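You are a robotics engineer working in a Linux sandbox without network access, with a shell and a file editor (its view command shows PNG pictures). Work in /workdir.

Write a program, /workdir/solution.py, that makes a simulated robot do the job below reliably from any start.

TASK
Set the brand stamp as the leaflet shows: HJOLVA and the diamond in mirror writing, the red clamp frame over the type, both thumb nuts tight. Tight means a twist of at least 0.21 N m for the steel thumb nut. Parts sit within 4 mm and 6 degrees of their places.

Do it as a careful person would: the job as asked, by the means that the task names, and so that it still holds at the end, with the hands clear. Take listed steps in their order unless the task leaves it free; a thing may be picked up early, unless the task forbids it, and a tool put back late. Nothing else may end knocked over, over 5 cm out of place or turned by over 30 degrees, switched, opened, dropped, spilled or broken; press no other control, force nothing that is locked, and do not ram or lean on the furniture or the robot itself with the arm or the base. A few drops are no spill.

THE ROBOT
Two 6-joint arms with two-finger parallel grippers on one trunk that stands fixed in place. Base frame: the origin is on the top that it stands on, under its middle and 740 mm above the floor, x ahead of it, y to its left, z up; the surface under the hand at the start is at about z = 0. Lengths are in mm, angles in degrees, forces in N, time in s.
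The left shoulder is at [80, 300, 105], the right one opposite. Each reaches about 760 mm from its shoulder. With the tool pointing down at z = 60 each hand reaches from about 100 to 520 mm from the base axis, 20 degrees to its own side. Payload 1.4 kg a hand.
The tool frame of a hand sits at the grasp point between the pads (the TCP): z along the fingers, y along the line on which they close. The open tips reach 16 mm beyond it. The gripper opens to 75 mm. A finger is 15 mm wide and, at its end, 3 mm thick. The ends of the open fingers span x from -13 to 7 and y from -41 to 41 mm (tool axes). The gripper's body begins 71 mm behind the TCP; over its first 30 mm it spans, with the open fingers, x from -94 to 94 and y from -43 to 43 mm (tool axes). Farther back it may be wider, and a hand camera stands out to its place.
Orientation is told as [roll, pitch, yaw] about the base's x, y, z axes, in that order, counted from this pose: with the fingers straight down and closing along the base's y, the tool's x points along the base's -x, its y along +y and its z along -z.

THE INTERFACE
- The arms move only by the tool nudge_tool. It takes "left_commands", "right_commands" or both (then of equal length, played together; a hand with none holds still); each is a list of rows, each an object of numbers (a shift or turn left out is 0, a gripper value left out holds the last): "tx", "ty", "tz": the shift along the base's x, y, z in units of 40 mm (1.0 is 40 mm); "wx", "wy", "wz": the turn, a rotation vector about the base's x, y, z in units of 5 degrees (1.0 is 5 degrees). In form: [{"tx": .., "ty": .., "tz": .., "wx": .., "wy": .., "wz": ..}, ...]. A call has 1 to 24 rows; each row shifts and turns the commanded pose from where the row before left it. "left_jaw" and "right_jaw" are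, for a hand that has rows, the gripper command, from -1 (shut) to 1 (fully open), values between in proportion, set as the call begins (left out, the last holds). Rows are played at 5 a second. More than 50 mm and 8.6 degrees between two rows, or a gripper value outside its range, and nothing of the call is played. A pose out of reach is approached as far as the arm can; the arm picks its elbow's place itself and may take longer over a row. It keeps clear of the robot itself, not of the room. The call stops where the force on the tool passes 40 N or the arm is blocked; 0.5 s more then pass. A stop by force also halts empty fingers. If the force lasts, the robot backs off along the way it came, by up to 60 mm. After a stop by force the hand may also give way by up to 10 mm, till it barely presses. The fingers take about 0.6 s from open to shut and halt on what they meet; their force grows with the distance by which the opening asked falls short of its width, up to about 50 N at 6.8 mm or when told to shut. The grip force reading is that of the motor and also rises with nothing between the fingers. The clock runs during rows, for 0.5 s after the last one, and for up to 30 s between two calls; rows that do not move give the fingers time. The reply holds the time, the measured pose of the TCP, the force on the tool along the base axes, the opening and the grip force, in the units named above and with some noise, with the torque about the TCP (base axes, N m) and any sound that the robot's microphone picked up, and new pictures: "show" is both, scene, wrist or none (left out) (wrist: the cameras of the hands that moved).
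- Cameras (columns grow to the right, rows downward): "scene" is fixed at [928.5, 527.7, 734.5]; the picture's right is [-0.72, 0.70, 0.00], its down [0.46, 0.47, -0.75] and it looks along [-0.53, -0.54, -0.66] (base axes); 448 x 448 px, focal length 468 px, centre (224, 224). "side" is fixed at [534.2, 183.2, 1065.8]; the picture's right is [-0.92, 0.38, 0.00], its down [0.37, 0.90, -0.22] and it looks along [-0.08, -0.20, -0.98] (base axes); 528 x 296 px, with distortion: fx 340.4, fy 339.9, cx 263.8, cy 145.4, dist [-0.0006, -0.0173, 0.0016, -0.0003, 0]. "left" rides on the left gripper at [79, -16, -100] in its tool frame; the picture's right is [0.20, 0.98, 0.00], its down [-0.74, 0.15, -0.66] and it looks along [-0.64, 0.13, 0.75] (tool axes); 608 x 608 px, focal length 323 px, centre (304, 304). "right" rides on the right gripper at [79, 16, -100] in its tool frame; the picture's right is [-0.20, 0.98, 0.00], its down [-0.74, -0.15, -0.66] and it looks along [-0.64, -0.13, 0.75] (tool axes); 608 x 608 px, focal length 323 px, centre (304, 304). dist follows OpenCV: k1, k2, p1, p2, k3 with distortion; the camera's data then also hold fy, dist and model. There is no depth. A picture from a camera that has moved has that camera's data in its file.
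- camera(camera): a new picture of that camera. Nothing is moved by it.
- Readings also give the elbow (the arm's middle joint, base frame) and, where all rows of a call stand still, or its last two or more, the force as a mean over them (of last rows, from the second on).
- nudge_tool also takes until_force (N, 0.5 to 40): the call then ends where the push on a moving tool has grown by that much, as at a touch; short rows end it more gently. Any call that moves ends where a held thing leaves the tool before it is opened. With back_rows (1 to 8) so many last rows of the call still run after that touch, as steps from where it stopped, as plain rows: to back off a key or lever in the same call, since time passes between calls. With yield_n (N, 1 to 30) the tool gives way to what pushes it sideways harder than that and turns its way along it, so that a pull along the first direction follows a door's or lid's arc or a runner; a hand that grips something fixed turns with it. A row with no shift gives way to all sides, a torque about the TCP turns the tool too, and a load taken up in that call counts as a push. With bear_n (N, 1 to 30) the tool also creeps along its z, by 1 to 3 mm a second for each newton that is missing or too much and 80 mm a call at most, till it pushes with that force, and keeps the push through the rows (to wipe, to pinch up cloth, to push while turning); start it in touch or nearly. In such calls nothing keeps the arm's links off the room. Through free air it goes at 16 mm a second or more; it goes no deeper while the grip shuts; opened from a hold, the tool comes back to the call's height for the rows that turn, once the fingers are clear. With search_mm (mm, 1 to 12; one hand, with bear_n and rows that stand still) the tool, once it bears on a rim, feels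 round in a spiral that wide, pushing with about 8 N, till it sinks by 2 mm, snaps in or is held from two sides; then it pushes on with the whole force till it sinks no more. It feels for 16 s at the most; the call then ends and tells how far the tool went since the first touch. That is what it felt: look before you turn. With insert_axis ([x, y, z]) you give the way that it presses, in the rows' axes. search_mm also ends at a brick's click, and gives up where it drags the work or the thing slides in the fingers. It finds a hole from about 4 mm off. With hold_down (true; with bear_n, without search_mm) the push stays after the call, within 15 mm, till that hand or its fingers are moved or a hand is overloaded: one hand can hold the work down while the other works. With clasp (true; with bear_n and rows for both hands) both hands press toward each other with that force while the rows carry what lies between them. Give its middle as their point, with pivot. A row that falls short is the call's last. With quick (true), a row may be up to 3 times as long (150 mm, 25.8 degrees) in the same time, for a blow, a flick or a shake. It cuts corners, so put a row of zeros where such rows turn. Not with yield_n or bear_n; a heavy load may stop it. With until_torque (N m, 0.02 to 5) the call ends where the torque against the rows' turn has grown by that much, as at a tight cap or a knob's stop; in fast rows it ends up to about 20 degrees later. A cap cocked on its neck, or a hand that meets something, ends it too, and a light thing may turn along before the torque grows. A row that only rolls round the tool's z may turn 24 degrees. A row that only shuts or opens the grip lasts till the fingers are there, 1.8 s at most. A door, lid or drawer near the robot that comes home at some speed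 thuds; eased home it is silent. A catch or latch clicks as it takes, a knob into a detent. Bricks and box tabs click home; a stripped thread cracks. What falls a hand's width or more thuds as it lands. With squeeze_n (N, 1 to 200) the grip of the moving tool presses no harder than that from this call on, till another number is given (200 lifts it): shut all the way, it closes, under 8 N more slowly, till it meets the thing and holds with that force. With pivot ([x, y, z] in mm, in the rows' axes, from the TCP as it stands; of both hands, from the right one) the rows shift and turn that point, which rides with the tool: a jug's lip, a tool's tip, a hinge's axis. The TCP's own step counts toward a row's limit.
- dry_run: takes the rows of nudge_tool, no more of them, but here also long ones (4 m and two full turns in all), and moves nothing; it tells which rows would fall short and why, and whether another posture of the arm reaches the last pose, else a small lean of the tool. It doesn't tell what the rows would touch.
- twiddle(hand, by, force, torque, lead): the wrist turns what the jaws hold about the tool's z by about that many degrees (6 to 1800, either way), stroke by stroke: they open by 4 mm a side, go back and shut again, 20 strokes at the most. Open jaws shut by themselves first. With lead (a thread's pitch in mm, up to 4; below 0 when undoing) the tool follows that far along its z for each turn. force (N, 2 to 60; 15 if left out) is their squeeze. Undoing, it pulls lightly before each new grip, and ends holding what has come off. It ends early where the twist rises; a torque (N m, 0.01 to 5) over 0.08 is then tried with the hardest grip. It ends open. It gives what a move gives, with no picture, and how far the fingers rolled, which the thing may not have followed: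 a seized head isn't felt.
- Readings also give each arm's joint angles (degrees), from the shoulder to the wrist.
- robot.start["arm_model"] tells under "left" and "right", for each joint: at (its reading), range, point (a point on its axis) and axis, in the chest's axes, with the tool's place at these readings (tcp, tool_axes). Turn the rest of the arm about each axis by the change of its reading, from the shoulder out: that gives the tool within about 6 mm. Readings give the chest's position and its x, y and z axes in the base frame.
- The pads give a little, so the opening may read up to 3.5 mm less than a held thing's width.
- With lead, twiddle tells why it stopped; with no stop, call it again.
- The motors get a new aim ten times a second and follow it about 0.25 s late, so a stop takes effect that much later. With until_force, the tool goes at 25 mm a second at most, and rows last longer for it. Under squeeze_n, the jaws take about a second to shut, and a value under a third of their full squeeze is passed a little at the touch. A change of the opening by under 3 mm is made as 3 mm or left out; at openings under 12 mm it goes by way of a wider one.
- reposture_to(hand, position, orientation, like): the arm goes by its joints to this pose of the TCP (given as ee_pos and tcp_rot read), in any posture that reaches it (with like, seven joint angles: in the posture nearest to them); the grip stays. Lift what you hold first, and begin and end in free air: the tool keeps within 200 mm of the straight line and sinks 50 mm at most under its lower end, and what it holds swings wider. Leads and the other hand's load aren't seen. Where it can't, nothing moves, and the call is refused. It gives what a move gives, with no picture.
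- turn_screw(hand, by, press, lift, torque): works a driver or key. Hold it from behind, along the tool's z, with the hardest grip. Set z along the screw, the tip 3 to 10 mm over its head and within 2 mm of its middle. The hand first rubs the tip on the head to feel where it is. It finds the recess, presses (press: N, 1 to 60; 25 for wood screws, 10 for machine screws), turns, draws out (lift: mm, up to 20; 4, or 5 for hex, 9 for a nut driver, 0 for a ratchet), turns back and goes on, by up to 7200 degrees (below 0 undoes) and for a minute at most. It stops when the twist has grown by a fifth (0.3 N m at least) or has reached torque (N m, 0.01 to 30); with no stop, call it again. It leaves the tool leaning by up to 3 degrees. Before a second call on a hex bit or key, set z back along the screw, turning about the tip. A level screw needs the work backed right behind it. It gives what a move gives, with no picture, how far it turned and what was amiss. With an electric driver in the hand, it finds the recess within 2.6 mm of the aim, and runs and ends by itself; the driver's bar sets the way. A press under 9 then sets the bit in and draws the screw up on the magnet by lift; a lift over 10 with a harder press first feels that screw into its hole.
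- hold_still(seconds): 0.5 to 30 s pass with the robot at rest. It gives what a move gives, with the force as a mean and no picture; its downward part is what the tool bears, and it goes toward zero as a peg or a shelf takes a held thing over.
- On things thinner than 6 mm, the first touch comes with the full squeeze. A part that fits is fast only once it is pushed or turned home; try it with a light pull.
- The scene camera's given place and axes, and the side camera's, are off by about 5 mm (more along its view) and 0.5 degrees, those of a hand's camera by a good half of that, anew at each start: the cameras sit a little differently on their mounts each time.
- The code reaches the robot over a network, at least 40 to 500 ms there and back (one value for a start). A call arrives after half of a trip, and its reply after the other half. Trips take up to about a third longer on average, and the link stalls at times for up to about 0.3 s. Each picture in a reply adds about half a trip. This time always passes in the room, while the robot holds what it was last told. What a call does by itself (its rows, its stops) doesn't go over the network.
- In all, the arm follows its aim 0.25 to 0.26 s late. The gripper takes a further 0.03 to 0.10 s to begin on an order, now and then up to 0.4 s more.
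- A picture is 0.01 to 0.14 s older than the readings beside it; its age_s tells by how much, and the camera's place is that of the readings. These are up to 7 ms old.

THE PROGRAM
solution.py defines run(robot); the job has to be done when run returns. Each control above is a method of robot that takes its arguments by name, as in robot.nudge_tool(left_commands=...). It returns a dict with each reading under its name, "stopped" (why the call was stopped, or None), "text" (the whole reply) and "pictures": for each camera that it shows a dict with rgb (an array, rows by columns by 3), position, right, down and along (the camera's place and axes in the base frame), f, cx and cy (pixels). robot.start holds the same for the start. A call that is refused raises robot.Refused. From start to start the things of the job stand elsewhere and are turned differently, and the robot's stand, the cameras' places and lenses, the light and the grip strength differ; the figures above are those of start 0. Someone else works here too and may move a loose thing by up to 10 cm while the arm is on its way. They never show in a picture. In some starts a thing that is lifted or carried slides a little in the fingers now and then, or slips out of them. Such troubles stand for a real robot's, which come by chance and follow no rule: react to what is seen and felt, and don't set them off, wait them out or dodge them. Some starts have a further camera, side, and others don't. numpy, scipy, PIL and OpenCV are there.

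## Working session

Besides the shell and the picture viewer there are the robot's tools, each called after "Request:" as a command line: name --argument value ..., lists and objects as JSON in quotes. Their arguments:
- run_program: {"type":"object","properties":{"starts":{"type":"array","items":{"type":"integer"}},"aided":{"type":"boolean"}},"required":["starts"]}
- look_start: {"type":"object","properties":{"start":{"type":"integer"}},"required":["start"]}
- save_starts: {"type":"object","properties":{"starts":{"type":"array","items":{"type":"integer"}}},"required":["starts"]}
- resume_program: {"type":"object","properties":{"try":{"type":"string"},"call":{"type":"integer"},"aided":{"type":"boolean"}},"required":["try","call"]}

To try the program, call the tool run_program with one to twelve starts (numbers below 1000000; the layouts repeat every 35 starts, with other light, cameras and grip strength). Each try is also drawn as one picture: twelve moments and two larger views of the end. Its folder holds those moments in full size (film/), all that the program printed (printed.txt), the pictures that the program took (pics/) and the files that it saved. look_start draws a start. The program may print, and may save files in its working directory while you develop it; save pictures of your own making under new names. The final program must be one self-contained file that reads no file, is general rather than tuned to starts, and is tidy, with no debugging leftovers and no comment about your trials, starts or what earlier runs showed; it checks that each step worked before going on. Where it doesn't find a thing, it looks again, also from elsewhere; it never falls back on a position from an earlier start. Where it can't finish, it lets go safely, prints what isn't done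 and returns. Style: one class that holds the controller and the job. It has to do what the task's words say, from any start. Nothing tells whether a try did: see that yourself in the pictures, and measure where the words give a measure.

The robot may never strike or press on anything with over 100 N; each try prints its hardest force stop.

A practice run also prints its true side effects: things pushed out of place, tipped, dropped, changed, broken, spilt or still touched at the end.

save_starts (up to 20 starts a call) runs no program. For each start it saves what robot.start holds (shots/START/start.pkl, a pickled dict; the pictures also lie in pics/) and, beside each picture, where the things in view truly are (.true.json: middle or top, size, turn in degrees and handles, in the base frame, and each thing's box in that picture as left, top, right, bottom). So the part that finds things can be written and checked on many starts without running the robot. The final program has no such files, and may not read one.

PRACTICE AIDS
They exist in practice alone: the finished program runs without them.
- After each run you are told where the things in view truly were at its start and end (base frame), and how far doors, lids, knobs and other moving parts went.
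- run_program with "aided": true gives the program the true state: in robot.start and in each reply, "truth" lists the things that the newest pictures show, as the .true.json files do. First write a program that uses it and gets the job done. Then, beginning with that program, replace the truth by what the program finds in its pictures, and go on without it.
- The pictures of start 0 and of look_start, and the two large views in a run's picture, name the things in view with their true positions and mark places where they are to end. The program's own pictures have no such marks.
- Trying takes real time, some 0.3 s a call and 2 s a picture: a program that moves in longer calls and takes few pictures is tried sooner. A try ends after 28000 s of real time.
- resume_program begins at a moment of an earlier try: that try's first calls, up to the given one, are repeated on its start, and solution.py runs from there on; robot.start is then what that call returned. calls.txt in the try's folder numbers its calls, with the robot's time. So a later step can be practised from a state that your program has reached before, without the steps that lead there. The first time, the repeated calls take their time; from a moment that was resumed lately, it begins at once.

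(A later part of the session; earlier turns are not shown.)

```bash
cd /workdir && sed -n 381,720p src/f_job.py
```

```text
        """Takes a wrist picture and enters all that it shows. Returns the names of the parts that were seen."""
        self.snap(side)
        self.say("look", side)  #dbg
        if self.held:
            self.check_hand(side)
        camera, fits = self.camera(), {}
        wanted = [name for name in LOOSE if name not in self.seated and name != self.held]
        for name, pose in find_types(self.view, camera):
            if name in wanted and not fits.get(name) and not self.on_chase(pose):
                poses = self.same_way_round(name, pose) @ turn(2, [0, 15, -15, 30, -30] if name == "O" else [0])
                fits[name] = self.measure(name, poses, [15, 15, 15, 4, 4, 6])
                self.glimpsed[name] = pose[:2, 3]
        for name in BARS:
            if name in wanted:
                fits[name] = self.bar_in_view(name)
        seen = [name for name, fit in fits.items() if fit and self.note(name, fit)]
        seen += [name for name, fit in self.nuts_in_view([nut for nut in NUTS if nut in wanted]) if self.note(name, fit)]
        if expected in self.spot and expected not in seen and (fit := self.follow(expected)) and self.note(expected, fit):
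            seen.append(expected)
        if seen:
            self.solve()
        lost = [name for name in wanted if self.surveyed and name not in self.spot and name not in seen and name != "chase"]
        return seen + [name for name in lost if self.find_astray(name)]

    def find_astray(self, name):
        """Whether the newest picture shows a part that has toppled or has come to lie on top of others."""
        camera = self.camera()
        fit = self.follow(name) if name in self.astray and (name not in NUTS or self.astray[name][2, 2] < .8) else None
        if name in WIDTH and merit(fit) < .88:
            fit = self.toppled_type(name, fit)
        elif name == "frame" and not fit:
            found = [find_bar(self.view, camera, name, level) for level in (12, 26, 40)]
            poses = [pose @ move for move in [*shift([0, 14, -14]), *turn(0, [22, -22])] for pose, share in found if share > .4]
            fit = self.measure(name, poses, [12, 12, 12, 10, 8, 4], (14, 8, 5, 3, 2.5))
        elif name in NUTS and not fit:
            fit = self.perched_nut(name) or self.nut_on_rim(name)
        if fit:
            self.astray[name] = camera @ fit.pose
            self.say("  astray", name, untwist(self.astray[name]), "tilt %.0f q %.2f n %d" % (np.degrees(np.arccos(self.astray[name][2, 2])), fit.quality, fit.count))  #dbg
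        return bool(fit)

    def is_other_nut(self, name, pose):
        ray = unit(pose[:3, 3] - self.camera()[:3, 3])
        others = [nut for nut in NUTS if nut not in (name, self.held) and not self.is_lost(nut)]
        return any(norm(np.cross(ray, (self.pose(nut) - pose)[:3, 3])) < 18 for nut in others)

    def perched_nut(self, name):
        """A fit of a nut that rests on the chase or on a part in it."""
        poses = [pose for level in (RIM, NUT_HOME, STUD_TOP - 2, FLOOR + GLYPH_TOP) for pose in find_nuts(self.view, self.camera(), level)
                 if -4 < min(self.gap(name, pose, other) for other in ["chase", *self.seated]) < 2.5 and not self.is_other_nut(name, pose)]
        return self.measure(name, poses, [8, 8, .1, 10, 10, 1], known=True)

    def nut_on_rim(self, name):
        """A fit of a nut that stands on its rim or leans on the stamp. Its top is taken to be the face that is easier to turn up."""
        levels = 0, NUT_HOME if "frame" in self.seated else RIM
        for level, poses in [(level, poses) for level in levels for poses in find_nut_rims(self.view, self.camera(), level)]:
            if self.on_chase(shift(*poses[0, :2, 3])) != (level > 0) or self.is_other_nut(name, poses[0]):
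                continue
            fit = self.measure(name, poses, [7, 9, 9, 15, 15, 1] if level else [2, 7, 7, 12, 2, 1])
            if fit and fit.quality > (.93 if level else .88) and fit.count >= 30:
                pose = self.camera() @ fit.pose
                bottom, top = remoteness(app(pose, [(0, 0, 0), (0, 0, 12)]))
                right = self.astray[name][:3, 2] @ pose[:3, 2] > 0 if name in self.astray else top - bottom < 40 * pose[2, 2]
                return fit if right else fit._replace(pose=fit.pose @ OVER)
        return None

    def toppled_type(self, name, fit):
        """A fit of a type, lying anyhow, to brass that the map does not explain; or the given fit, if none is better."""
        camera = self.camera()
        parts = [(SHAPE[other], inv(camera) @ self.pose(other)) for other in self.spot] + self.scene(name)
        starts = [pose for level in (FLOOR, RIM) for kind, pose in find_types(self.view, camera, level)
                  if kind == name and self.on_chase(shift(*pose[:2, 3]))]
        for pixel, patch in brass_blobs(self.view, parts):
            spot = on_plane(camera, pixel[None], WAIST)[0]
            if norm(spot - camera[:3, 3]) < 450 and abs(spot[1]) < 600:
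                poses, cover = outline_poses(camera, name, pixel, patch, FLOOR * self.on_chase(shift(*spot)))
                self.say("  blob", spot, "%.2f" % cover)  #dbg
                if cover > .65:
                    self.glimpsed[name] = spot[:2]
                if cover > .75 and norm(spot - camera[:3, 3]) < 330:
                    starts += [*poses]
        fits = [self.measure(name, [pose], [7, 7, 7, 8, 8, 8]) for pose in starts]
        best = max((found for found in fits if found and found.count >= 28 and found.creases > .33), key=merit, default=None)
        return best if merit(best) > max(merit(fit) + .05, .81) else fit

    def follow(self, name):
        """A part's fit near the pose where it is thought to be."""
        poses = shift([0, 4, -4, 0, 0], [0, 0, 0, 4, -4]) @ self.pose(name)
        return self.measure(name, poses, [6, 6, 6, 2, 2, 1] if name in NUTS else [6, 6, 6, 3, 3, 4], known=True)

    def share_in_view(self, name):
        return agreement(self.view, SHAPE[name], inv(self.camera()) @ self.pose(name), self.scene(name))[0]

    def on_chase(self, pose):
        return "chase" in self.spot and box_distance(app(inv(self.pose("chase")), pose[:3, 3]), SHAPE["chase"].half) < 5

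    def bar_in_view(self, name):
        """The chase's or the frame's fit. A view of a part of it says little about where it lies along its length."""
        filled = name == "chase" and bool(self.seated)
        pose, share = find_bar(self.view, self.camera(), name, filled=filled)
        poses = [*self.same_way_round(name, pose) @ turn(2, [0, 180][:1 + filled])] if share > .4 else []
        shifted = [pose @ shift(x) for x in (0, 14, -14) for pose in poses]
        if name in self.spot:
            slides = (0, 14, -14) if self.share_in_view(name) > .45 else (0,)
            shifted = [self.pose(name) @ shift(x) for x in slides] + shifted
        return self.measure(name, shifted, [12, 12, 12, 3, 3, 3])

    def nuts_in_view(self, names):
        """The nuts look alike, so each one that is seen is taken for the one that it fits best."""
        poses = [pose for pose in find_nuts(self.view, self.camera()) if not self.on_chase(pose)] if names else []
        fits = [fit for pose in poses if (fit := self.measure(NUTS[0], [pose], [8, 8, 5, 2, 2, 1]))]
        pairs, taken = [], {}
        for k, fit in enumerate(fits):
            for name in names:
                moved = 20 if self.is_lost(name) else norm((self.camera() @ fit.pose - self.pose(name))[:2, 3])
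                if moved < 130:
                    pairs.append((min(self.surprise(name, fit), 70 + moved), k, name))
        for _, k, name in sorted(pairs):
            if name not in taken and k not in taken.values():
                taken[name] = k
        return [(name, fits[k]) for name, k in taken.items()]

    def check_hand(self, side):
        """Measures how the held part sits in the fingers. It slides downward, if at all, and a picture tells its distance poorly."""
        if self.opening(side) < 9:
            raise RuntimeError(f"the {self.held} has left the fingers")
        if self.sag():
            return
        tool, mount = self.tool(side), self.mount(side)
        if self.held == "frame":
            self.in_hand = frame_in_hand(self.view, mount, self.in_hand)
        pose = tool @ self.in_hand
        slides = [shift(z=z) @ pose for z in (0, -5, -10)] + [tool @ shift(x) @ self.in_hand for x in (5, -5)]
        fit = self.measure(self.held, [pose], [1.5] * 6, (4, 3, 2.5), known=True)
        slid = self.measure(self.held, slides, [4, 4, 4, 2, 2, 2] if self.held in NUTS else [6, 6, 6, 3, 5, 3], known=True)
        if slid and slid.quality > max(.86, fit.quality + .04 if fit else 0):
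            fit = slid
        self.hand_checked = bool(fit)
        if fit:
            seen, middle = mount @ fit.pose, SHAPE[self.held].middle
            ray, up = unit(app(seen, middle) - mount[:3, 3]), tool[2, :3]
            doubt = np.outer(ray, ray) * (70 / norm(SHAPE[self.held].half)) ** 2
            error = doubt @ np.linalg.solve(doubt + 25 * np.outer(up, up) + 2.25 * np.eye(3), app(seen, middle) - app(self.in_hand, middle))
            self.say("  in hand", untwist(inv(self.in_hand) @ shift(*-error) @ seen), "q %.2f n %d" % (fit.quality, fit.count), "ray %.1f" % (error @ ray))  #dbg
            self.in_hand = shift(*-error) @ seen

    def look_at(self, points, weights, used, expected=None):
        """Looks from the viewpoint that shows most of some weighted points. Returns the parts that were seen."""
        choices = []
        for side in [self.working] if self.held else SIDE:
            q = viewpoints(side)
            cameras = true_tool(side, q, self.calibration[side]) @ self.mount(side)
            gain = sight(cameras, points, well_inside(beside_hand(self.mount(side), 14))) @ weights
            gain *= (1 - np.abs(q - self.goal[side]).max(1) / 700) * (1 if side == self.working else .8)
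            for other, before in used:
                gain *= np.minimum(1, norm(q - before) / 50) if other == side else 1
            best = np.argsort(-gain)[:300]
            gap = clearance(arm_balls(side, q[best], self.calibration[side], self.balls(side, 14)), self.room(side))
            choices += [(gain[i], side, q[i]) for i in best[gap > 22][:1]]
        _, side, q = max(choices, key=lambda choice: choice[0])
        used.append((side, q))
        self.travel(side, q, None if self.held else 14)
        return self.look(side, expected)

    def is_lost(self, name):
        if name == "chase":
            return not self.best_quality(name)
        return name not in (*self.spot, *self.seated, *self.astray, self.held)

    def search(self, names, views=30):
        """Looks over the table, first of all where they were last, until these parts are on the map."""
        points = grid(np.arange(20, 860, 28), np.arange(-520, 600, 28), [20])
        weights = np.exp(-(norm(points[:, :2] - [330, 50]) / 480) ** 2)
        weights *= (leaflet_distance(self.leaflet, points) > 15) & (norm(points[:, :2] - POLE) > POLE_FOOT[0])
        for name in filter(self.is_lost, set(names) & set(self.last_at)):
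            weights *= 1 + 200 * np.exp(-(norm(points[:, :2] - self.last_at[name]) / 110) ** 4)
        used = []
        while missing := [name for name in names if self.is_lost(name)]:
            if len(used) == views:
                raise LookupError(f"the {' and the '.join(missing)} cannot be found")
            hints = [norm(points[:, :2] - self.glimpsed.pop(name)) < 30 for name in missing if name in self.glimpsed]
            self.look_at(points, weights + .1 * weights.sum() * sum(hints), used)
            for share, free in ((.85, self.view.free), (.55, beside_hand(self.mount(self.view.side), 14))):
                weights *= 1 - share * sight(self.camera(), points, well_inside(free))

    def inspect(self, name):
        """Looks at the whole of a part that is on the map, and searches for it if it is not there."""
        if name not in self.spot and name not in self.astray:
            return
        shape, pose, used = SHAPE[name], self.pose(name), []
        points = app(pose, shape.middle + shape.half * grid(np.linspace(-1, 1, 7), (-1, 1), [0]))
        if not any(name in self.look_at(points, np.ones(len(points)), used, name) for _ in range(2)):
            self.forget(name)
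            self.search([name])
        self.confirmed = name

    def place_leaflet(self, near=None):
        """Matches the leaflet's print to the pictures so far; to one arm's alone if the two arms' do not agree."""
        scene = self.robot.start["pictures"]["scene"]
        camera = pose_of(np.c_[scene["right"], scene["down"], scene["along"]], scene["position"])
        fixed = [(scene["rgb"], np.ones(scene["rgb"].shape[:2], bool), camera, scene["f"])] * (near is None)
        for sides in (SIDE, ["left"], ["right"]):
            pictures = [(rgb, free, true_tool(side, q, self.calibration[side]) @ self.mount(side), FOCAL)
                        for side, q, rgb, free in self.snapshots if side in sides]
            place, weight = find_leaflet(pictures + fixed, near)
            self.say("leaflet", sides, place, "%.2f" % weight)  #dbg
            if weight > .25:
                self.leaflet = planar(*place)
                return

    def look_round(self):
        """Finds the leaflet, which the arms must keep clear of, and parks them."""
        for side in SIDE:
            self.look(side)
        for swing, roll in ((22, 0), (38, 0), (22, 50), (22, -50)):
            for side in SIDE:
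                self.swing(side, [LOOKOUT + np.array([-swing, 0, 0, 0, 0, roll]) * SIDE[side]], opening=14)
                self.look(side)
            self.place_leaflet()
            if self.leaflet is not None:
                break
        else:
            raise RuntimeError("the leaflet has not been found")
        for name in [name for name in self.spot if leaflet_distance(self.leaflet, self.pose(name)[:3, 3]) < -15]:
            del self.spot[name]
        for side in SIDE:
            choices = PARKED + np.outer([0, -12, -25], np.eye(6)[0]) * SIDE[side]
            gap = clearance(arm_balls(side, choices, CALIBRATION, hand_balls(side, 14)), Room([], self.leaflet, None, 0))
            self.parking[side] = choices[np.argmax(np.minimum(gap, 35))]
            self.swing(side, [self.parking[side]])

    def survey(self, _):
        """Puts the leaflet and all parts on the map. A part that has been seen only once gets a second look."""
        if len(self.parking) < len(SIDE):
            self.look_round()
        for _ in range(3):
            self.search(LOOSE)
            for name in LOOSE:
                if len(self.qualities(name)) == 1:
                    self.inspect(name)
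        self.inspect("chase")
        self.place_leaflet([*self.leaflet[:2, 3], yaw_of(self.leaflet)])
        self.surveyed, self.snapshots = True, []
        self.audit()  #dbg
        return True

    # ------------------------------------------------------------ choosing a grip
    def row_end(self, name):
        """Where along the chase the types before this one end."""
        before = list(WIDTH)[:list(WIDTH).index(name)]
        packed = sum(WIDTH[other] for other in before) - POCKET_END
        return max(packed, self.seated[before[-1]][0, 3] + WIDTH[before[-1]] / 2) if before else packed

    def goals(self, name):
        """The poses on the chase that are right for a part."""
        if name in NUTS:
            return shift(self.stud[name], 0, THREAD_START) @ turn(2, np.arange(0, 360, 20))
        place = shift(z=RIM) if name == "frame" else shift(min(self.row_end(name), POCKET_END - WIDTH[name]) + WIDTH[name] / 2, 0, FLOOR)
        return place @ turn(2, [0, 180] if name in EITHER_WAY_ROUND else [0])

    def fitting_effort(self, side, name, tools):
        """For each way to hold a part, what it costs to fit it so, and the best of its goals."""
        goals = self.goals(name)
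        on_chase = (goals[:, None] @ tools).reshape(-1, 4, 4)
        _, first, same = np.unique(on_chase.round(2).reshape(-1, 16) + 0, axis=0, return_index=True, return_inverse=True)
        poses = self.pose("chase") @ on_chase[first]
        cost = self.effort(side, poses, RELEASE.get(name, 35), self.room(side, [name])) + self.strain(side, shift(z=25) @ poses)
        cost = cost[same.ravel()].reshape(len(goals), -1)
        if name in NUTS:
            cost += (lean_of(tools) / 25) ** 4 / 2
        if name == "frame":
            cost += np.where(by_its_end(tools) | (np.abs(tools[:, 1, 3]) > RAIL / 2), np.inf, 0)
        if name in WIDTH:
            cost += np.where(np.abs(tools[:, 1, 1]) > .99, 0, np.inf)
            cost += overhang(name, turn(2, yaw_of(goals))[:, None] @ tools) * {"diamond": 0, "J": .6, "H": 2}.get(name, .3)
        return cost.min(0), goals[cost.argmin(0)]

    def grip_options(self, name, use=None, without=()):
        """The best ways to take a part for a use, as (cost, arm, grip, opening, whether that grip itself serves the use)."""
        grips, options = grips_of(name, self.pose(name)), []
        serving, detour = dict.fromkeys(SIDE, np.inf), 0
        if name in self.astray:
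            detour = righting_cost(grips.tool) * (name != "frame")
        elif use:
            serving = {side: use(side, name, grips.tool)[0] for side in SIDE}
            detour = min((cost + grips.cost).min() for cost in serving.values()) + 5 + 20 * self.relays[name]
            if np.isinf(detour):
                raise LookupError(f"no arm reaches to where the {name} has to go")
        tools = skewed(name, self.pose(name), grips.skew) @ grips.tool
        for side in SIDE:
            for spare, extra in ((24, 0), (13, 3), (7, 9)):
                opening = np.minimum(grips.width + spare + .4 * np.abs(grips.skew), 75)
                taking = self.effort(side, tools, opening, self.room(side, [name, *without])) + grips.cost + extra + .5 * (side != self.working)
                for direct, cost in ((True, taking + serving[side] + 5 * (grips.skew != 0)), (False, taking + detour)):
                    k = cost.argmin()
                    options.append((cost[k], side, Grip(*(column[k] for column in grips)), opening[k], direct))
        return sorted((option for option in options if np.isfinite(option[0])), key=lambda option: option[0])

    def choose_spot(self, side, name, use, release, rest):
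        """The cost and the pose of a free place for the held part, from which an arm can take it on; or None."""
        spots = planar(*grid(np.arange(130, 500, 30), np.arange(-330, 361, 30), np.arange(0, 360, 30)).T)
        tools = spots @ release @ inv(self.in_hand)
        cost = self.strain(side, tools) + norm((tools - self.tool(side))[:, :2, 3]) / 400
        cost += norm((spots - self.pose("chase"))[:, :2, 3]) / 150 if use else remoteness(spots[:, :3, 3]) / 150
        spots, tools, cost = (a[np.isfinite(cost)] for a in (spots, tools, cost))
        rooms = {other: self.room(other) for other in SIDE}
        free = clearance(placed(spots @ rest, part_balls(name)), rooms[side]._replace(floor=-99, boxes=rooms[side].boxes + self.lane))
        cost += np.where(free > 14, np.maximum(35 - free, 0) / 8, np.inf)
        grips, onward, totals = grips_of(name, rest), [], []
        for other in SIDE:
            serving = grips.cost + (righting_cost(grips.tool) if rest[2, 2] < .9 else use(other, name, grips.tool)[0] if use else 0)
            order = np.argsort(serving)
            for k in {*order[:4], *order[np.sort(np.unique(lean_of(grips.tool[order]).round(), return_index=True)[1])[:3]]}:
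                onward.append((other, k))
                totals.append(cost + np.minimum(serving[k] + self.strain(other, spots @ rest @ grips.tool[k]), 500 + norm(spots[:, :2, 3] - [250, 0])))
        totals, makeshift = np.array(totals), None
        for option, i in zip(*np.unravel_index(np.argsort(totals, axis=None)[:1500], totals.shape)):
            (other, k), total = onward[option], totals[option, i]
            total += self.effort(side, tools[i:i + 1], min(self.opening(side) + 20, 75), rooms[side])[0]
            if total < 500:
                makeshift = makeshift or (total + 1000, spots[i])
                total += self.effort(other, spots[i:i + 1] @ rest @ grips.tool[k], min(grips.width[k] + 24, 75), rooms[other])[0]
            if np.isfinite(total):
                return total, spots[i]
        return makeshift

    # ------------------------------------------------------------ taking and putting down
    def take(self, side, name, grip, opening):
        """Takes a part and lifts it. Returns False if a look from close by calls for a new plan."""
        tool = skewed(name, self.pose(name), grip.skew) @ grip.tool
        self.approach(side, tool, opening=opening)
        sure, self.confirmed = self.confirmed == name, None
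        for height in (28, 0):
            seen = name in self.look(side, name)
            if name not in (*self.spot, *self.astray) or not (seen or sure or height == 0 and self.share_in_view(name) < .8):
                self.rise(side)
                self.inspect(name)
                raise RuntimeError(f"the {name} was not seen under the hand")
            planned, tool = tool, skewed(name, self.pose(name), grip.skew) @ grip.tool
            change = untwist(inv(planned) @ tool)
```

```bash
cd /workdir && sed -n 721,1050p src/f_job.py
```

```text
            blocked = np.isinf(self.effort(side, tool[None], opening, self.room(side, [name], 1.5))[0])
            if blocked or max(norm(change[:3]), 1.4 * norm(change[3:])) > 14:
                self.failures += [self.target] * int(blocked)
                self.rise(side)
                return False
            self.line(side, above(tool, height), 5)
            self.settle(side, 1.3, 3)
        self.say("  pre", untwist(inv(tool) @ self.tool(side)))  #dbg
        if self.tool(side)[2, 3] - tool[2, 3] > 5:
            raise RuntimeError(f"the fingers did not get down beside the {name}")
        self.wait(side, 5, opening=0, squeeze_n=200)
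        wider = self.opening(side) - grip.width
        skew = np.sign(grip.skew) * np.clip((wider + .4) / .26, 0, abs(grip.skew))
        in_hand = inv(skewed(name, self.pose(name), skew) @ grip.tool) @ self.pose(name)
        in_hand[[0, 2], 3] = (inv(self.tool(side)) @ self.pose(name))[[0, 2], 3]
        self.forget(name)
        self.say("  shut", self.opening(side))  #dbg
        if not -3.5 < wider < 2 + abs(grip.skew) / 3 + max(2 * FOOT - grip.width, 0) * (name in WIDTH and self.regrip):
            raise RuntimeError(f"the fingers did not get hold of the {name}")
        self.held, self.in_hand = name, in_hand
        self.line(side, self.raised(side, tool, HOVER + self.sag()), 6)
        return True

    def let_go(self, side, opening):
        """Opens the fingers and draws them up."""
        self.held = None
        self.push(side, [0, 0, 0])
        self.wait(side, 3, opening=opening)
        self.rise(side)

    def rise(self, side):
        tool = true_tool(side, self.goal[side], self.calibration[side])
        self.line(side, self.raised(side, tool, np.clip(88 + self.sag() - tool[2, 3], 0, HOVER + self.sag())), 6)

    def put_down(self, use=None):
        """Sets the held part on the table, upright if the hand can turn it so far."""
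        side, name = self.working, self.held
        self.in_hand = levelled(name, self.in_hand)
        choices = [(cost + found[0], found[1] @ release, found[1] @ rest) for cost, release, rest in ways_down(name, self.in_hand)
                   if (found := self.choose_spot(side, name, use, release, rest))]
        if not choices:
            raise RuntimeError(f"there is no room to put the {name} down")
        _, release, rest = min(choices, key=lambda choice: choice[0])
        self.say("RELAY", name, untwist(release), "%.0f" % lean_of(release @ inv(self.in_hand)))  #dbg
        self.approach(side, release @ inv(self.in_hand))
        self.look(side)
        self.in_hand = levelled(name, self.in_hand)
        tool, opening, room = release @ inv(self.in_hand), min(self.opening(side) + 20, 75), self.room(side)
        if (clearance(placed(rest, part_balls(name)), room._replace(floor=-99)) < 6
                or clearance(placed(tool, hand_balls(side, opening)), room._replace(floor=-8)) < -2):
            raise RuntimeError("the place is no longer free")
        self.line(side, above(tool, 10))
        self.settle(side, 1.5, 2)
        self.line(side, shift(z=-1) @ tool, 3, force=[0, 0, -2.5])
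        pose = shift(*(self.tool(side) @ self.in_hand - release)[:2, 3]) @ rest
        self.relays[name] += 1
        if rest[2, 2] > .9:
            self.enter(name, pose)
        else:
            self.astray[name] = pose
        self.let_go(side, opening)
        if self.regrip:
            self.relays[name] = 0
            self.inspect(name)

    def fetch(self, name, use=None):
        """One move toward holding a part in a way that serves a use. Returns the goal for that use once it is held so."""
        if self.held not in (None, name):
            self.put_down()
        direct = not self.regrip
        if not self.held:
            self.search([name])
            options = self.grip_options(name, use)
            if not options:
                return self.make_room(name)
            cost, side, grip, opening, direct = options[0]
            self.say("PLAN", name, "%.1f" % cost, side, untwist(grip.tool @ DOWN), grip.skew, opening, direct)  #dbg
            self.regrip = name in self.astray
            if not self.take(side, name, grip, opening):
                return None
        if use and direct:
            cost, goal = (a[0] for a in use(self.working, name, inv(self.in_hand)[None]))
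            if np.isfinite(cost):
                return goal
        self.put_down(use)
        return None

    # ------------------------------------------------------------ bringing things within reach
    def gap(self, name, pose, other):
        """How far a part at these poses lies from another part."""
        balls = placed(pose, part_balls(name))
        return np.min([box_distance(app(back, balls[..., :3]), half) - balls[..., 3]
                       for back, half in solids(other, self.pose(other), 0)], (0, -1))

    def make_room(self, name):
        """Takes away a neighbour that keeps the fingers from a part."""
        self.inspect(name)
        others = [other for other in [*self.spot, *self.astray] if other not in (name, "chase")]
        others = sorted(others, key=lambda other: self.gap(name, self.pose(name), other))[:4] + ["chase"]
        count = next((n for n in range(len(others) + 1) if self.grip_options(name, without=others[:n])), None)
        for other in ["chase"] if count is None else reversed(others[:count]):
            if other == "chase" and "frame" not in self.seated and self.gap(name, self.pose(name), other) < 80:
                return self.drag_chase(name)
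            if other != "chase" and self.grip_options(other):
                self.lane = solids(name, self.pose(name), 110)
                return self.fetch(other)
        if count != 0:
            raise RuntimeError(f"the fingers cannot get at the {name}")
        return None

    def trailing(self, stud, heading):
        """The chase's poses, a step apart, as it trails after a stud that is pulled one way."""
        head, tail = app(self.pose("chase"), [(stud, 0, 0), (-.47 * stud, 0, 0)])
        poses = []
        for point in app(planar(*head[:2], heading), np.outer(np.arange(17), [DRAG_STEP, 0, 0])):
            axis = unit(point - tail)
            tail = point - 1.47 * STUD * axis
            poses.append(planar(*(point - STUD * axis)[:2], np.degrees(np.arctan2(stud * axis[1], stud * axis[0]))))
        return np.array(poses)

    def choose_drag(self, hemmed):
        """The arm, its poses along the way, the chase's poses, and the parts that lie in that way."""
        options, loose = [], [name for name in [*self.spot, *self.astray] if name != "chase"]
        around, lean = grid(np.arange(0, 360, 15), (0, 10, 20, 30, 38)).T
        for stud, aside in grid((-STUD, STUD), np.arange(-90, 91, 15)):
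            poses = self.trailing(stud, yaw_of(self.pose("chase")) + 180 * (stud < 0) + aside)
            balls, tips = placed(poses, part_balls("chase")), app(poses, [(stud, 0, 0), (-stud, 0, 0)])
            gaps = {name: self.gap("chase", poses, name) for name in loose}
            cost = np.maximum(remoteness(tips).max(1) - 490, 0) / 6 + np.arange(len(poses)) / 5 + abs(aside) / 25
            for name, gap in gaps.items():
                cost += np.maximum.accumulate(gap < np.minimum(14, gap[0] - .5)) * (2 if remoteness(self.pose(name)[:3, 3]) < 620 else 99)
            if hemmed:
                cost[(gaps[hemmed] < gaps[hemmed][0] + 45) | (gaps[hemmed].min() < gaps[hemmed][0] - .5)] = np.inf
            gap = clearance(balls, Room([], self.leaflet, None, -99))
            cost[np.maximum.accumulate(gap < min(15, gap[0] - .5)) | (np.arange(len(poses)) < 2)] = np.inf
            tools = shift(*tips[:, 0, :2].T, RIM + 2)[:, None] @ grip_pose("chase", around, lean)
            slip = np.cross(tools[0, :, :3, 1], unit(tips[-1, 0] - tips[0, 0]))[:, 2]
            for side in SIDE:
                strain = self.strain(side, tools)
                total = cost[:, None] + np.maximum.accumulate(strain) + (lean / 22) ** 2 + 5 * slip ** 2
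                for end, k in zip(*np.unravel_index(np.argsort(total, axis=None)[:4], total.shape)):
                    in_way = [name for name, gap in gaps.items() if gap[:end + 1].min() < min(14, gap[0] - .5)]
                    effort = self.effort(side, tools[[0, end // 2, end], k], 24, self.room(side, LOOSE)).max()
                    options.append((total[end, k] + effort, side, tools[:end + 1, k], poses[:end + 1], in_way))
        cost, *choice = min(options, key=lambda option: option[0])
        if np.isinf(cost):
            raise LookupError("the chase is out of reach")
        self.say("DRAG %.1f" % cost, choice[0], untwist(choice[2][-1]), "%.0f" % lean_of(choice[1][0]), choice[3])  #dbg
        return choice

    def draw_chase(self, _):
        """One move toward having both ends of the chase within reach. Returns whether they are."""
        if self.held:
            self.put_down()
        self.search(LOOSE)
        if remoteness(app(self.pose("chase"), [(-STUD, 0, 0), (STUD, 0, 0)])).max() < 578:
            self.lane = []
            return True
        self.drag_chase()
        return False

    def drag_chase(self, hemmed=None):
        """Pulls the chase by a stud, toward the arms or away from a part that it hems in; or first clears its way."""
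        side, tools, poses, in_way = self.choose_drag(hemmed)
        self.lane = [box for pose in [*poses[:-1:2], poses[-1]] for box in solids("chase", pose, 15)[:1]]
        if in_way:
            self.fetch(in_way[0])
            return
        self.approach(side, tools[0], 45, 24)
        point = app(inv(poses[0]), tools[0, :3, 3])
        tools = shift(*(app(self.confirm_chase(side, point), point) - tools[0, :3, 3])) @ tools
        self.line(side, above(tools[0], 20))
        self.settle(side, 1.5, 3)
        self.line(side, tools[0], 4)
        self.settle(side, 1.5, 3)
        self.wait(side, 5, opening=0, squeeze_n=200)
        self.say("  stud", self.opening(side))  #dbg
        if not 4 < self.opening(side) < 11:
            self.forget("chase")
            raise RuntimeError("the fingers did not get hold of the stud")
        way, pull, step = unit((tools[-1] - tools[0])[:3, 3]), 6., 1
        try:
            for _ in range(len(tools) + 15):
                self.line(side, tools[step], 4, force=pull * way)
                lag = way @ (tools[step] - self.tool(side))[:3, 3]
                self.say("  pull %.1f lag %.1f" % (pull, lag), untwist(inv(tools[step]) @ self.tool(side)), self.reply[side + "_ft_force"])  #dbg
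                pull = np.clip(pull + np.clip(lag / 5, -3, 3), 0, 30)
                if lag < 12 and (step := step + 1) == len(tools):
                    break
        finally:
            self.enter("chase", poses[norm((tools - self.tool(side))[:, :3, 3]).argmin()])
            self.forget("chase")
        self.goal[side] = self.joints(side)
        self.let_go(side, 24)
        self.inspect("chase")

    def raking_effort(self, far, side, name, tools):
        """For each way to hold the frame, what it costs to sweep a far part closer with it, and the frame's first and last pose."""
        heading, hand, tilt = grid(np.arange(0, 360, 5), (-90, 90), (5, 11) if far in NUTS else (5, 13, 21)).T
        part, lengths, room = self.pose(far), np.arange(0, 230, 22)[:, None], self.room(side, [name, far])._replace(floor=-99)
        starts = planar(*part[:2, 3], heading)
        behind, overlap = (48, 28) if far in NUTS else (52, 36 - tilt / 2)
        rakes = starts @ shift(-behind) @ turn(2, hand) @ shift(overlap, 0, -7) @ turn(1, tilt) @ shift(-FRAME_END)
        moves = pose_of(np.eye(3), lengths[..., None] * starts[:, :3, 0])
        gap, left = clearance(placed(moves @ part, part_balls(far)), room), awkwardness((moves @ part)[..., :3, 3])
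        blocked = (gap < np.minimum(15, gap[0] - .5)) | (clearance(placed(moves @ rakes, part_balls(name)), room) < 8)
        cost = left / 5 + lengths / 60 + (tilt / 10) ** 2
        cost[np.maximum.accumulate(blocked) | (left > left[0] - 20) | (lengths < 60)] = np.inf
        usable = np.isfinite(cost).any(0)
        rakes = np.vstack([rakes[usable], rakes[usable] @ turn(2, 180)])
        moves, cost = np.tile(moves[:, usable], (1, 2, 1, 1)), np.tile(cost[:, usable], 2)
        efforts, ways = np.full(len(tools), np.inf), np.zeros((len(tools), 2, 4, 4))
        for k, tool in enumerate(tools):
            i = np.isfinite(self.strain(side, rakes @ tool)) & (norm((rakes @ tool - part)[:, :2, 3]) > 100)
            if i.any():
                sweeps = np.stack(np.broadcast_arrays(rakes[i], moves[:, i] @ rakes[i]), 2).reshape(-1, 2, 4, 4)
                best = np.argsort(cost[:, i].ravel() + self.strain(side, sweeps @ tool).sum(1))[:12]
                effort = self.effort(side, (sweeps[best] @ tool).reshape(-1, 4, 4), 54, room._replace(floor=0))
                total = cost[:, i].ravel()[best] + effort.reshape(-1, 2).sum(1)
                efforts[k], ways[k] = total.min(), sweeps[best[total.argmin()]]
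        return efforts, ways

    def draw_part(self, far):
        """One move toward having a part within reach, with the frame as a rake. Returns True when no more can be done."""
        self.search(LOOSE)
        if awkwardness(self.pose(far)[:3, 3]) < 40 or any(option[0] < 32 or far in self.astray for option in self.grip_options(far)):
            return True
        try:
            way = self.fetch("frame", partial(self.raking_effort, far))
        except LookupError:
            return True
        if way is None:
            return False
        side, before = self.working, self.pose(far)
        self.say("RAKE", far, side, untwist(way[0]), untwist(way[1])[:2], "%.0f" % lean_of(way[0] @ inv(self.in_hand)))  #dbg
        self.approach(side, way[0] @ inv(self.in_hand))
        self.look(side, far)
        self.search([far])
        if norm((self.pose(far) - before)[:2, 3]) > 10:
            return False
        first, last = way @ inv(self.in_hand)
        self.line(side, above(first, 20))
        self.line(side, first, 3)
        tip = shift(FRAME_END * np.sign(-way[0, 2, 0]))  #dbg
        self.say("  rake", untwist(self.tool(side) @ self.in_hand @ tip))  #dbg
        self.line(side, last, 5)
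        self.say("  rake", untwist(self.tool(side) @ self.in_hand @ tip))  #dbg
        move = (last - first)[:3, 3]
        self.enter(far, shift(*move - 25 * unit(move)) @ before)
        self.line(side, shift(*-15 * unit(move)) @ last, 5)
        self.rise(side)
        self.inspect(far)
        return False

    # ------------------------------------------------------------ fitting the parts
    def chase_near(self, point):
        """The chase's pose as the newest picture shows it round one of its points."""
        fit = self.measure("chase", [self.pose("chase")], [2, 2, 2, .6, .6, .6], (4, 2.5), known=True)
        seen = self.camera() @ fit.pose if fit else self.pose("chase")
        level = turn(2, yaw_of(seen))
        self.say("  chase", app(seen, point) - app(self.pose("chase"), point), "%.2f" % (yaw_of(inv(self.pose("chase")) @ seen)), fit and fit.count)  #dbg
        return shift(*app(seen, point) - app(level, point)) @ level

    def confirm_chase(self, side, point):
        """Makes sure that the chase is where it was, and measures its pose round one of its points."""
        before, sure, self.confirmed = self.pose("chase"), self.confirmed == "chase", None
        if not ("chase" in self.look(side, "chase") or sure or any(map(self.follow, reversed(self.seated)))):
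            self.inspect("chase")
            raise RuntimeError("the chase was not seen under the hand")
        if np.abs(untwist(inv(before) @ self.pose("chase"))).max() > 12:
            self.inspect("chase")
            raise RuntimeError("the chase has been moved")
        return self.chase_near(point)

    def hover(self, side, goal, height, asides=((0, 0),)):
        """Brings the held part over its goal and measures both. Returns the chase's pose."""
        self.target = side, self.pose("chase") @ goal @ inv(self.in_hand)
        tools = self.pose("chase") @ shift(*np.transpose(asides), height - goal[2, 3]) @ goal @ inv(self.in_hand)
        q = self.joints_for(side, tools)
        gap = clearance(arm_balls(side, q, self.calibration[side], self.balls(side, self.opening(side))), self.room(side))
        score = np.minimum(leeway(q), 10) + np.minimum(np.nan_to_num(gap), 10)
        self.travel(side, q[score.argmax()])
        chase = self.confirm_chase(side, goal[:3, 3])
        if not (self.hand_checked or self.misses[self.held]):
            raise RuntimeError(f"the {self.held} does not sit in the fingers as it should")
        return chase

    def held_on(self, side, chase):
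        return inv(chase) @ self.tool(side) @ self.in_hand

    def fit_type(self, side, name, goal):
        """Tilts a type into the pocket along one wall, stands it up and pushes it against the row."""
        way_round, last = turn(2, yaw_of(goal)), name == list(WIDTH)[-1]
        packed = goal[0, 3]
        gap = 5 if last else min(5 + overhang(name, way_round @ inv(self.in_hand)), (POCKET_END - packed - WIDTH[name] / 2) / 2)
        chase = self.hover(side, shift(gap) @ goal, 60)

        def tool(x, inside_wall, z, tilt, wall):
            return (chase @ shift(x, wall * (POCKET_SIDE - inside_wall), z) @ turn(0, -wall * tilt) @ shift(0, -wall * FOOT)
                    @ way_round @ inv(self.in_hand))

        wall = max((-1, 1), key=lambda w: leeway(self.joints_for(side, tool(packed, 3.5, RIM + 6, 6, w))))
        x, down, to_wall, to_row = packed + gap, np.array([0, 0, -2.]), 1.5 * wall * chase[:3, 1], -chase[:3, 0]
        self.line(side, tool(x, 3.5, 50, 6, wall))
        self.settle(side, 1.5, 3)
        self.line(side, tool(x, 3.5, RIM + 6, 6, wall), 5)
        self.settle(side, 1)
        self.say("  hover", untwist(self.held_on(side, chase)), "x %.1f" % x)  #dbg
        if last:
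            x, down = packed, down + 1.5 * to_row
            self.line(side, tool(x, 3.5, RIM + 5, 6, wall), 1.5, force=1.5 * to_row)
        self.line(side, tool(x, 3.5, RIM - 5, 6, wall), 2, force=down * [1, 1, 0])
        self.line(side, tool(x, 0, RIM - 5, 6, wall), 1, force=down)
        self.push(side, down + to_wall)
        self.say("  wall", untwist(self.held_on(side, chase)))  #dbg
        self.line(side, tool(x, 0, FLOOR, 0, wall), 2, force=down + to_wall)
        self.push(side, [0, 0, -4])
        self.press_home(side, chase, FLOOR + 3.5, name)
        if not last:
            packed = sum(list(WIDTH.values())[:list(WIDTH).index(name)]) + WIDTH[name] / 2 - POCKET_END
            self.line(side, tool(packed, .3, FLOOR, 0, wall), 1.5, force=[0, 0, -1.5])
            self.push(side, [0, 0, -1.5] + to_row * (2.5 + .6 * len(self.seated)))
        self.say("  packed", untwist(self.held_on(side, chase)), "x %.1f" % packed)  #dbg
        self.seated[name] = shift(packed, 0, FLOOR) @ way_round
        self.let_go(side, 35)

    def press_home(self, side, chase, height, name):
        """Works the held part down until its foot is below a height on the chase."""
        along, tool = np.array([chase[:3, 0], .35 * chase[:3, 1]]), true_tool(side, self.goal[side], self.calibration[side])
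        for aside, *wiggle in [(0, 1.5, 4), (1.8, 4, 2, along), (-1.8, 4, 2, along), (3.6, 3, 4.5), (-3.6, 3, 4.5),
```

```bash
cd /workdir && sed -n 1051,1400p src/f_job.py
```

```text
                               (0, 6.5, 2, along), (0, 4.5, 5), (0,)]:
            self.say("  down", untwist(self.held_on(side, chase)))  #dbg
            if height - 25 < self.held_on(side, chase)[2, 3] < height:
                return
            if wiggle:
                self.line(side, shift(*aside * along[0]) @ tool, .6, force=[0, 0, -2.5])
                self.wiggle(side, *wiggle)
        raise RuntimeError(f"the {name} does not go down")

    def fit_frame(self, side, name, goal):
        """Hooks the frame's window on one side of the type, levels it and lowers it over the studs."""
        chase = self.hover(side, goal, HOVER, ((0, 55), (0, -55), (0, 35), (0, -35)))
        middle = (self.seated["H"][0, 3] + WIDTH["H"] / 2 - POCKET_END) / 2

        def tool(x, aside, z, tilt, wall):
            return chase @ shift(x, wall * aside, z) @ turn(0, -wall * tilt) @ turn(2, yaw_of(goal)) @ inv(self.in_hand)

        wall = max((-1, 1), key=lambda w: leeway(self.joints_for(side, tool(0, 4, 54, 10, w))))
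        to_type = -wall * chase[:3, 1]
        self.line(side, tool(middle, 4, HOVER, 5, wall))
        self.line(side, tool(middle, 4, 54, 10, wall), 4)
        self.settle(side)
        self.say("  hover", untwist(self.held_on(side, chase)))  #dbg
        self.line(side, tool(middle, 4, 42, 10, wall), 2)
        self.line(side, tool(middle, 0, 41, 10, wall), 1, force=[0, 0, -1])
        self.push(side, 1.5 * to_type + [0, 0, -2])
        self.say("  wall", untwist(self.held_on(side, chase)))  #dbg
        x = -np.clip(self.held_on(side, chase)[0, 3] - middle, -3, 3)
        self.line(side, tool(x, 0, 38, 0, wall), 1.5, force=.5 * to_type + [0, 0, -1.5])
        self.line(side, tool(x, 0, 32, 0, wall), 2, force=[0, 0, -2])
        self.press_home(side, chase, 35, name)
        self.line(side, tool(0, 0, RIM, 0, wall), 2, force=[0, 0, -3])
        self.press_home(side, chase, RIM + 3.5, name)
        self.seated[name] = goal
        self.let_go(side, RELEASE[name])

    def fit_nut(self, side, name, goal):
        """Feels the tip of the stud with the nut's rim, then lowers the nut until it has sunk below that height."""
        chase = self.hover(side, goal, HOVER)

        def lower(aside, depth, drift):
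            """Lowers the nut from above a point beside the stud. Returns how far it has strayed on the way."""
            tool = chase @ goal @ inv(self.in_hand) @ shift(*aside)
            self.line(side, shift(*-drift, 9) @ tool, 4)
            self.settle(side, .7)
            self.say("  hover", untwist(self.held_on(side, chase)))  #dbg
            self.line(side, shift(*-drift, STUD_TOP - THREAD_START - depth) @ tool, 1.5)
            self.say("  land ", untwist(self.held_on(side, chase)))  #dbg
            strayed = (self.tool(side) - tool)[:2, 3]
            self.push(side, [0, 0, -2])
            self.say("  touch", untwist(self.held_on(side, chase)))  #dbg
            return np.clip(drift + .7 * strayed, -3, 3)

        self.line(side, chase @ shift(z=15) @ goal @ inv(self.in_hand))
        drift = lower((0, 8.5 * SIDE[side]), 3, np.zeros(2))
        miss = STUD_TOP - self.held_on(side, chase)[2, 3]
        if abs(miss) > 6:
            raise RuntimeError(f"the {name} has missed its stud")
        ray, up = unit(self.in_hand[:3, 3] - self.mount(side)[:3, 3]), self.tool(side)[2, :3]
        doubt = ray * (ray @ up) + .25 * up                   # a picture tells least along its line of sight
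        self.in_hand = shift(*doubt * miss / (doubt @ up)) @ self.in_hand
        self.line(side, shift(z=6) @ self.tool(side), 3)
        for aside in [(0, 0), (0, 0), *arc(0, 0, 1.8, 1.8, 0, 270, 4), *arc(0, 0, 3.4, 3.4, 45, 345, 6)]:
            drift = lower(aside, 5, drift)
            for sideways in (1.4, 2.3, None):
                x, y, z = (self.held_on(side, chase) - goal)[:3, 3]
                if z < 2 and np.hypot(x, y) < 4.5:
                    return self.leave_on_thread(side, name, chase)
                if sideways:
                    self.wiggle(side, sideways, 2.5)
                    self.say("  wiggled", untwist(self.held_on(side, chase)))  #dbg
        raise RuntimeError(f"the {name} does not go onto its stud")

    def leave_on_thread(self, side, name, chase):
        """Lets go of a nut if the start of the thread bears it. The wrong way up, it slides down over the thread."""
        self.push(side, [0, 0, -6])
        self.wait(side, 2)
        self.say("  borne", untwist(self.held_on(side, chase)))  #dbg
        if self.held_on(side, chase)[2, 3] < THREAD_START - 4:
            self.upturned.add(name)
            self.line(side, shift(z=25) @ self.tool(side), 3)
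            raise RuntimeError(f"the {name} is the wrong way up")
        self.seated[name] = shift(self.stud[name], 0, THREAD_START)
        self.let_go(side, RELEASE[name])

    def sits_right(self, name, pose):
        """Whether a part of the stamp, at the pose that the newest picture shows, is in its place."""
        place = self.chase_near(self.seated[name][:3, 3]) @ self.seated[name]
        miss = untwist(inv(place) @ pose)
        ray = unit(SHAPE[name].middle - app(inv(place), self.camera()[:3, 3]))
        self.say("  seat", name, miss, "ray %.1f" % (miss[:3] @ ray))  #dbg
        miss[:3] -= ray * np.clip(miss[2] / ray[2], -1.5, 5)
        right = np.all(np.abs(miss) < [9 if name in WIDTH else 3.5, 3.5, 2.5, 5, 5, 5])
        if right and name in WIDTH:
            self.seated[name][0, 3] += miss[0] * self.seated[name][0, 0]
        return right

    def misplaced(self, names):
        """Those of some parts of the stamp that are not seen to sit right, each with its pose if it is seen at all."""
        self.look(self.working)
        doubts, used = dict.fromkeys(names), [(self.working, self.view.joints)]
        while True:
            for name in list(doubts):
                if fit := self.follow(name):
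                    doubts[name] = self.camera() @ fit.pose
                    if self.sits_right(name, doubts[name]):
                        del doubts[name]
            if not doubts or len(used) > 2 + len(names) // 3:
                return doubts
            points = np.vstack([app(self.pose(name), SHAPE[name].middle + SHAPE[name].half * CUBE) for name in list(doubts)[:3]])
            self.look_at(points, np.ones(len(points)), used)

    def check_seats(self, names):
        """Makes sure that parts sit right. Where one does not, those that came after it have to come out again, too."""
        doubts = self.misplaced(names)
        self.in_doubt = False
        if not doubts:
            return
        first = min(doubts, key=LOOSE.index)
        for name in [name for name in LOOSE[LOOSE.index(first):] if name in self.seated]:
            pose = doubts.get(name, self.pose(name))
            self.forget(name)
            if pose is not None:
                self.astray[name] = pose
        raise RuntimeError(f"the {first} does not sit right")

    def caught_by_stud(self, name):
        """Whether a nut has fallen onto a free stud. The thread holds it there, so it counts as put on."""
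        pose = inv(self.pose("chase")) @ self.pose(name)
        stud = STUD * np.sign(pose[0, 3])
        if pose[2, 2] < .98 or norm(pose[:2, 3] - [stud, 0]) > 8 or any(self.stud[nut] == stud for nut in NUTS if nut in self.seated):
            return False
        self.forget(name)
        self.seated[name], self.stud = shift(stud, 0, THREAD_START), {nut: stud if nut == name else -stud for nut in NUTS}
        return True

    def put_right(self, name):
        """One move toward having all other parts on the map and standing on the table. Returns whether they are."""
        self.search(LOOSE)
        for other in [other for other in reversed(LOOSE) if other in self.astray]:
            if other in NUTS and "frame" in self.seated and self.caught_by_stud(other):
                return False
            if other != name and self.grip_options(other):
                self.fetch(other)
                return False
        return True

    def bring(self, name):
        """One move of a part toward its place in the stamp. Returns whether it is there."""
        if name in self.seated:
            return True
        if self.held != name and not (self.put_right(name) and (name not in WIDTH or self.draw_part(name))):
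            return False
        goal = self.fetch(name, tipping_effort if name in self.upturned else self.fitting_effort)
        if goal is None:
            return False
        if name in self.upturned:
            self.upturned.remove(name)
            self.in_hand, self.regrip = self.in_hand @ goal, True
            return False
        side, self.lane = self.working, []
        self.say("FIT", name)  #dbg
        try:
            (self.fit_type if name in WIDTH else self.fit_nut if name in NUTS else self.fit_frame)(side, name, goal)
        except RuntimeError:
            self.misses[name] += 1
            self.regrip = self.misses[name] % 2 == 0 or not self.hand_checked
            self.in_doubt |= self.misses[name] % 2 == 0
            raise
        self.in_doubt = True
        self.check_seats(list(self.seated) if name == "frame" else [name])
        return True

    def set_up_to(self, name):
        """One move toward having a part, and all that go before it, in the stamp. Returns whether they are."""
        self.search(["frame"])
        if self.in_doubt and self.seated and not (self.held or "frame" in self.astray or set(self.seated) & set(NUTS)):
            self.inspect("chase")
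            self.check_seats(list(self.seated))
        first = next(other for other in LOOSE[1:] if other not in self.seated or other == name)
        return self.bring(first) and first == name and (name not in NUTS or name in self.tight or self.tighten(name))

    # ------------------------------------------------------------ turning the nuts
    def choose_stroke(self, name):
        """The arm, its lean and the angles between which it can turn a nut farthest."""
        angles, options = np.arange(0, 720, 8), []
        for side in SIDE:
            for lean in LEANS[2:]:
                tools = [self.pose("chase") @ shift(self.stud[name], 0, z + 2) @ grip_pose(name, angles, lean) for z in (NUT_HOME, THREAD_START)]
                cost = sum(self.effort(side, t, RELEASE[name], self.room(side, [name])) for t in tools)
                cost[1:][~(np.abs(np.diff(self.joints_for(side, tools[0]), axis=0)).max(1) < 25)] = np.inf
                for count in range(4, 24):
                    sums = np.lib.stride_tricks.sliding_window_view(cost, count).mean(1)
                    i = sums.argmin()
                    options.append((sums[i] + (lean / 14) ** 2 + 300 / count, side, lean, angles[i + count - 1], angles[i]))
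        cost, *choice = min(options)
        if np.isinf(cost):
            raise LookupError(f"the {name} cannot be turned from here")
        self.say("STROKE", name, "%.1f" % cost, choice)  #dbg
        return choice

    def grip_nut(self, side, name, squeeze):
        self.wait(side, 4, opening=0, squeeze_n=squeeze)
        if abs(self.opening(side) - 27.3) > 2.5:
            raise RuntimeError(f"the fingers did not get hold of the {name}")

    def twist_on(self, side, point):
        """The torque with which an upright axis through a point resists a clockwise turn of the hand."""
        lever = (self.tool(side)[:3, 3] - point) / 1000
        return self.reply[side + "_ft_torque"][2] + np.cross(lever, self.reply[side + "_ft_force"])[2]

    def pull_tight(self, side, name, joints_at, angle):
        """Turns a nut on in steps so small that the twist cannot overshoot. Returns whether it has come tight."""
        self.glide(side, joints_at(angle - np.arange(2, 9, 2)))
        self.wait(side, 3)
        axis, turned, twists = self.pose(name)[:3, 3], 8, [0]
        friction = self.twist_on(side, axis)
        self.grip_nut(side, name, 200)
        while twists[-1] < TWIST and turned < 60 and (turned < 25 or twists[-1] > .08):
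            turned += max((TWIST - twists[-1]) / STIFFNESS[5], .6)
            self.glide(side, joints_at([angle - turned] * 2), force=[0, 0, -1])
            twists.append(self.twist_on(side, axis) - friction)
            self.say("  twist %.1f %.2f (%.2f)" % (turned, twists[-1], friction))  #dbg
        return twists[-1] >= TWIST or np.count_nonzero(np.array(twists) > LEAST_TWIST) > 2

    def tighten(self, name):
        """Runs a nut down stroke by stroke, with a light grip, and then pulls it tight."""
        side, lean, start, end = self.choose_stroke(name)
        angles, stud = np.linspace(start, end, int((start - end) / 7.9) + 1), self.stud[name]
        self.approach(side, self.pose(name) @ grip_pose(name, start, lean), 35, RELEASE[name])
        self.look(side)
        chase, resists = self.chase_near([stud, 0, NUT_HOME]), False

        def tool_at(angle):
            return chase @ shift(stud, 0, self.seated[name][2, 3] + 2) @ grip_pose(name, np.asarray(angle), lean)

        def joints_at(angle):
            return self.joints_for(side, tool_at(angle))

        self.line(side, above(tool_at(start), 14))
        self.settle(side, 1.2, 3)
        self.line(side, tool_at(start), 4)
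        for count in range(int(3600 / (start - end)) + 4):
            if count % 4 == 3:
                self.restate_aim(side)
            self.settle(side, 1.5, 3)
            if resists:
                if self.pull_tight(side, name, joints_at, start):
                    break
                resists = False
            else:
                self.grip_nut(side, name, 25)
                try:
                    self.glide(side, joints_at(angles[1:]), force=[0, 0, -2 if count < 2 else -1], until_torque=.16)
                    resists = self.twist_on(side, self.pose(name)[:3, 3]) > .2
                except RuntimeError as stop:
                    self.say("  STOP", stop)  #dbg
                    resists = True
                self.say("  stroke", count, self.reply[side + "_ft_torque"], untwist(inv(tool_at(end)) @ self.tool(side)))  #dbg
            reached = norm(joints_at(angles) - self.goal[side]).argmin()
            self.seated[name][2, 3] = max(self.seated[name][2, 3] - PITCH * (start - angles[reached]) / 360, NUT_HOME)
            self.wait(side, 1, opening=RELEASE[name])
            self.glide(side, joints_at(angles[reached::-1]))
        else:
            raise RuntimeError(f"the {name} does not come tight")
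        self.let_go(side, RELEASE[name])
        run_down = self.seated[name][2, 3] < NUT_HOME + .8
        self.seated[name][2, 3] = NUT_HOME
        if self.misplaced([name]) and not run_down:
            raise RuntimeError(f"the {name} has jammed above the frame")
        self.tight.add(name)
        return True

    # ------------------------------------------------------------ the whole job
    def recover(self):
        """After a step has failed: frees the hand and lifts it, with its part if it still holds one."""
        side = self.working
        if side is None:
            return
        self.wait(side, 2)
        if self.held and self.opening(side) < 9:
            self.last_at[self.held], self.held, self.in_doubt = self.tool(side)[:2, 3], None, True
        if not self.held and self.tool(side)[2, 3] < 70:
            self.wait(side, 3, opening=min(self.opening(side) + 10, 75))
        self.rise(side)

    def persist(self, step, name=None):
        """Repeats a step until it reports success, by other ways where one has failed."""
        failed = False
        for _ in range(30):
            self.target = None
            self.checkpoint(name)  #dbg
            try:
                if failed:
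                    self.recover()
                if step(name):
                    return
                failed = False
            except (RuntimeError, self.robot.Refused) as trouble:
                print(f"Trying again: {trouble}.")
                self.say("TROUBLE", trouble)  #dbg
                self.failures += [self.target] if self.target else []
                failed = True
        raise LookupError(f"the {name or 'last step'} has failed too often")

    def clear_hands(self, _):
        self.recover()
        if self.held:
            self.put_down()
        self.park()
        return True

    def assemble(self):
        for side in SIDE:
            self.first[side] = self.joints(side), np.array(self.reply[side + "_ee_pos"])
            self.take_over(side)
        self.persist(self.survey, "survey")
        self.persist(self.draw_chase, "chase")
        for name in WIDTH:
            self.persist(self.set_up_to, name)
        for name in NUTS:
            self.persist(self.draw_part, name)
        self.persist(self.set_up_to, "frame")
        self.search(NUTS)
        along = [(inv(self.pose("chase")) @ self.pose(name))[0, 3] for name in NUTS]
        self.stud = dict(zip(NUTS, (-STUD, STUD) if along[0] < along[1] else (STUD, -STUD)))
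        for name in NUTS:
            self.persist(self.set_up_to, name)

    def set_stamp(self):
        for work in (self.assemble, lambda: self.persist(self.clear_hands)):
            try:
                work()
            except (LookupError, RuntimeError, self.robot.Refused) as trouble:
                print(f"Giving up: {trouble}.")
        self.audit()  #dbg
        left = [f"the {name} is not set" for name in LOOSE[1:] if name not in self.seated]
        left += [f"the {name} is not tight" for name in NUTS if name in self.seated and name not in self.tight]
        print(f"Not done: {', '.join(left)}." if left else "The stamp is set.")


def run(robot):
    Typesetter(robot).set_stamp()
```

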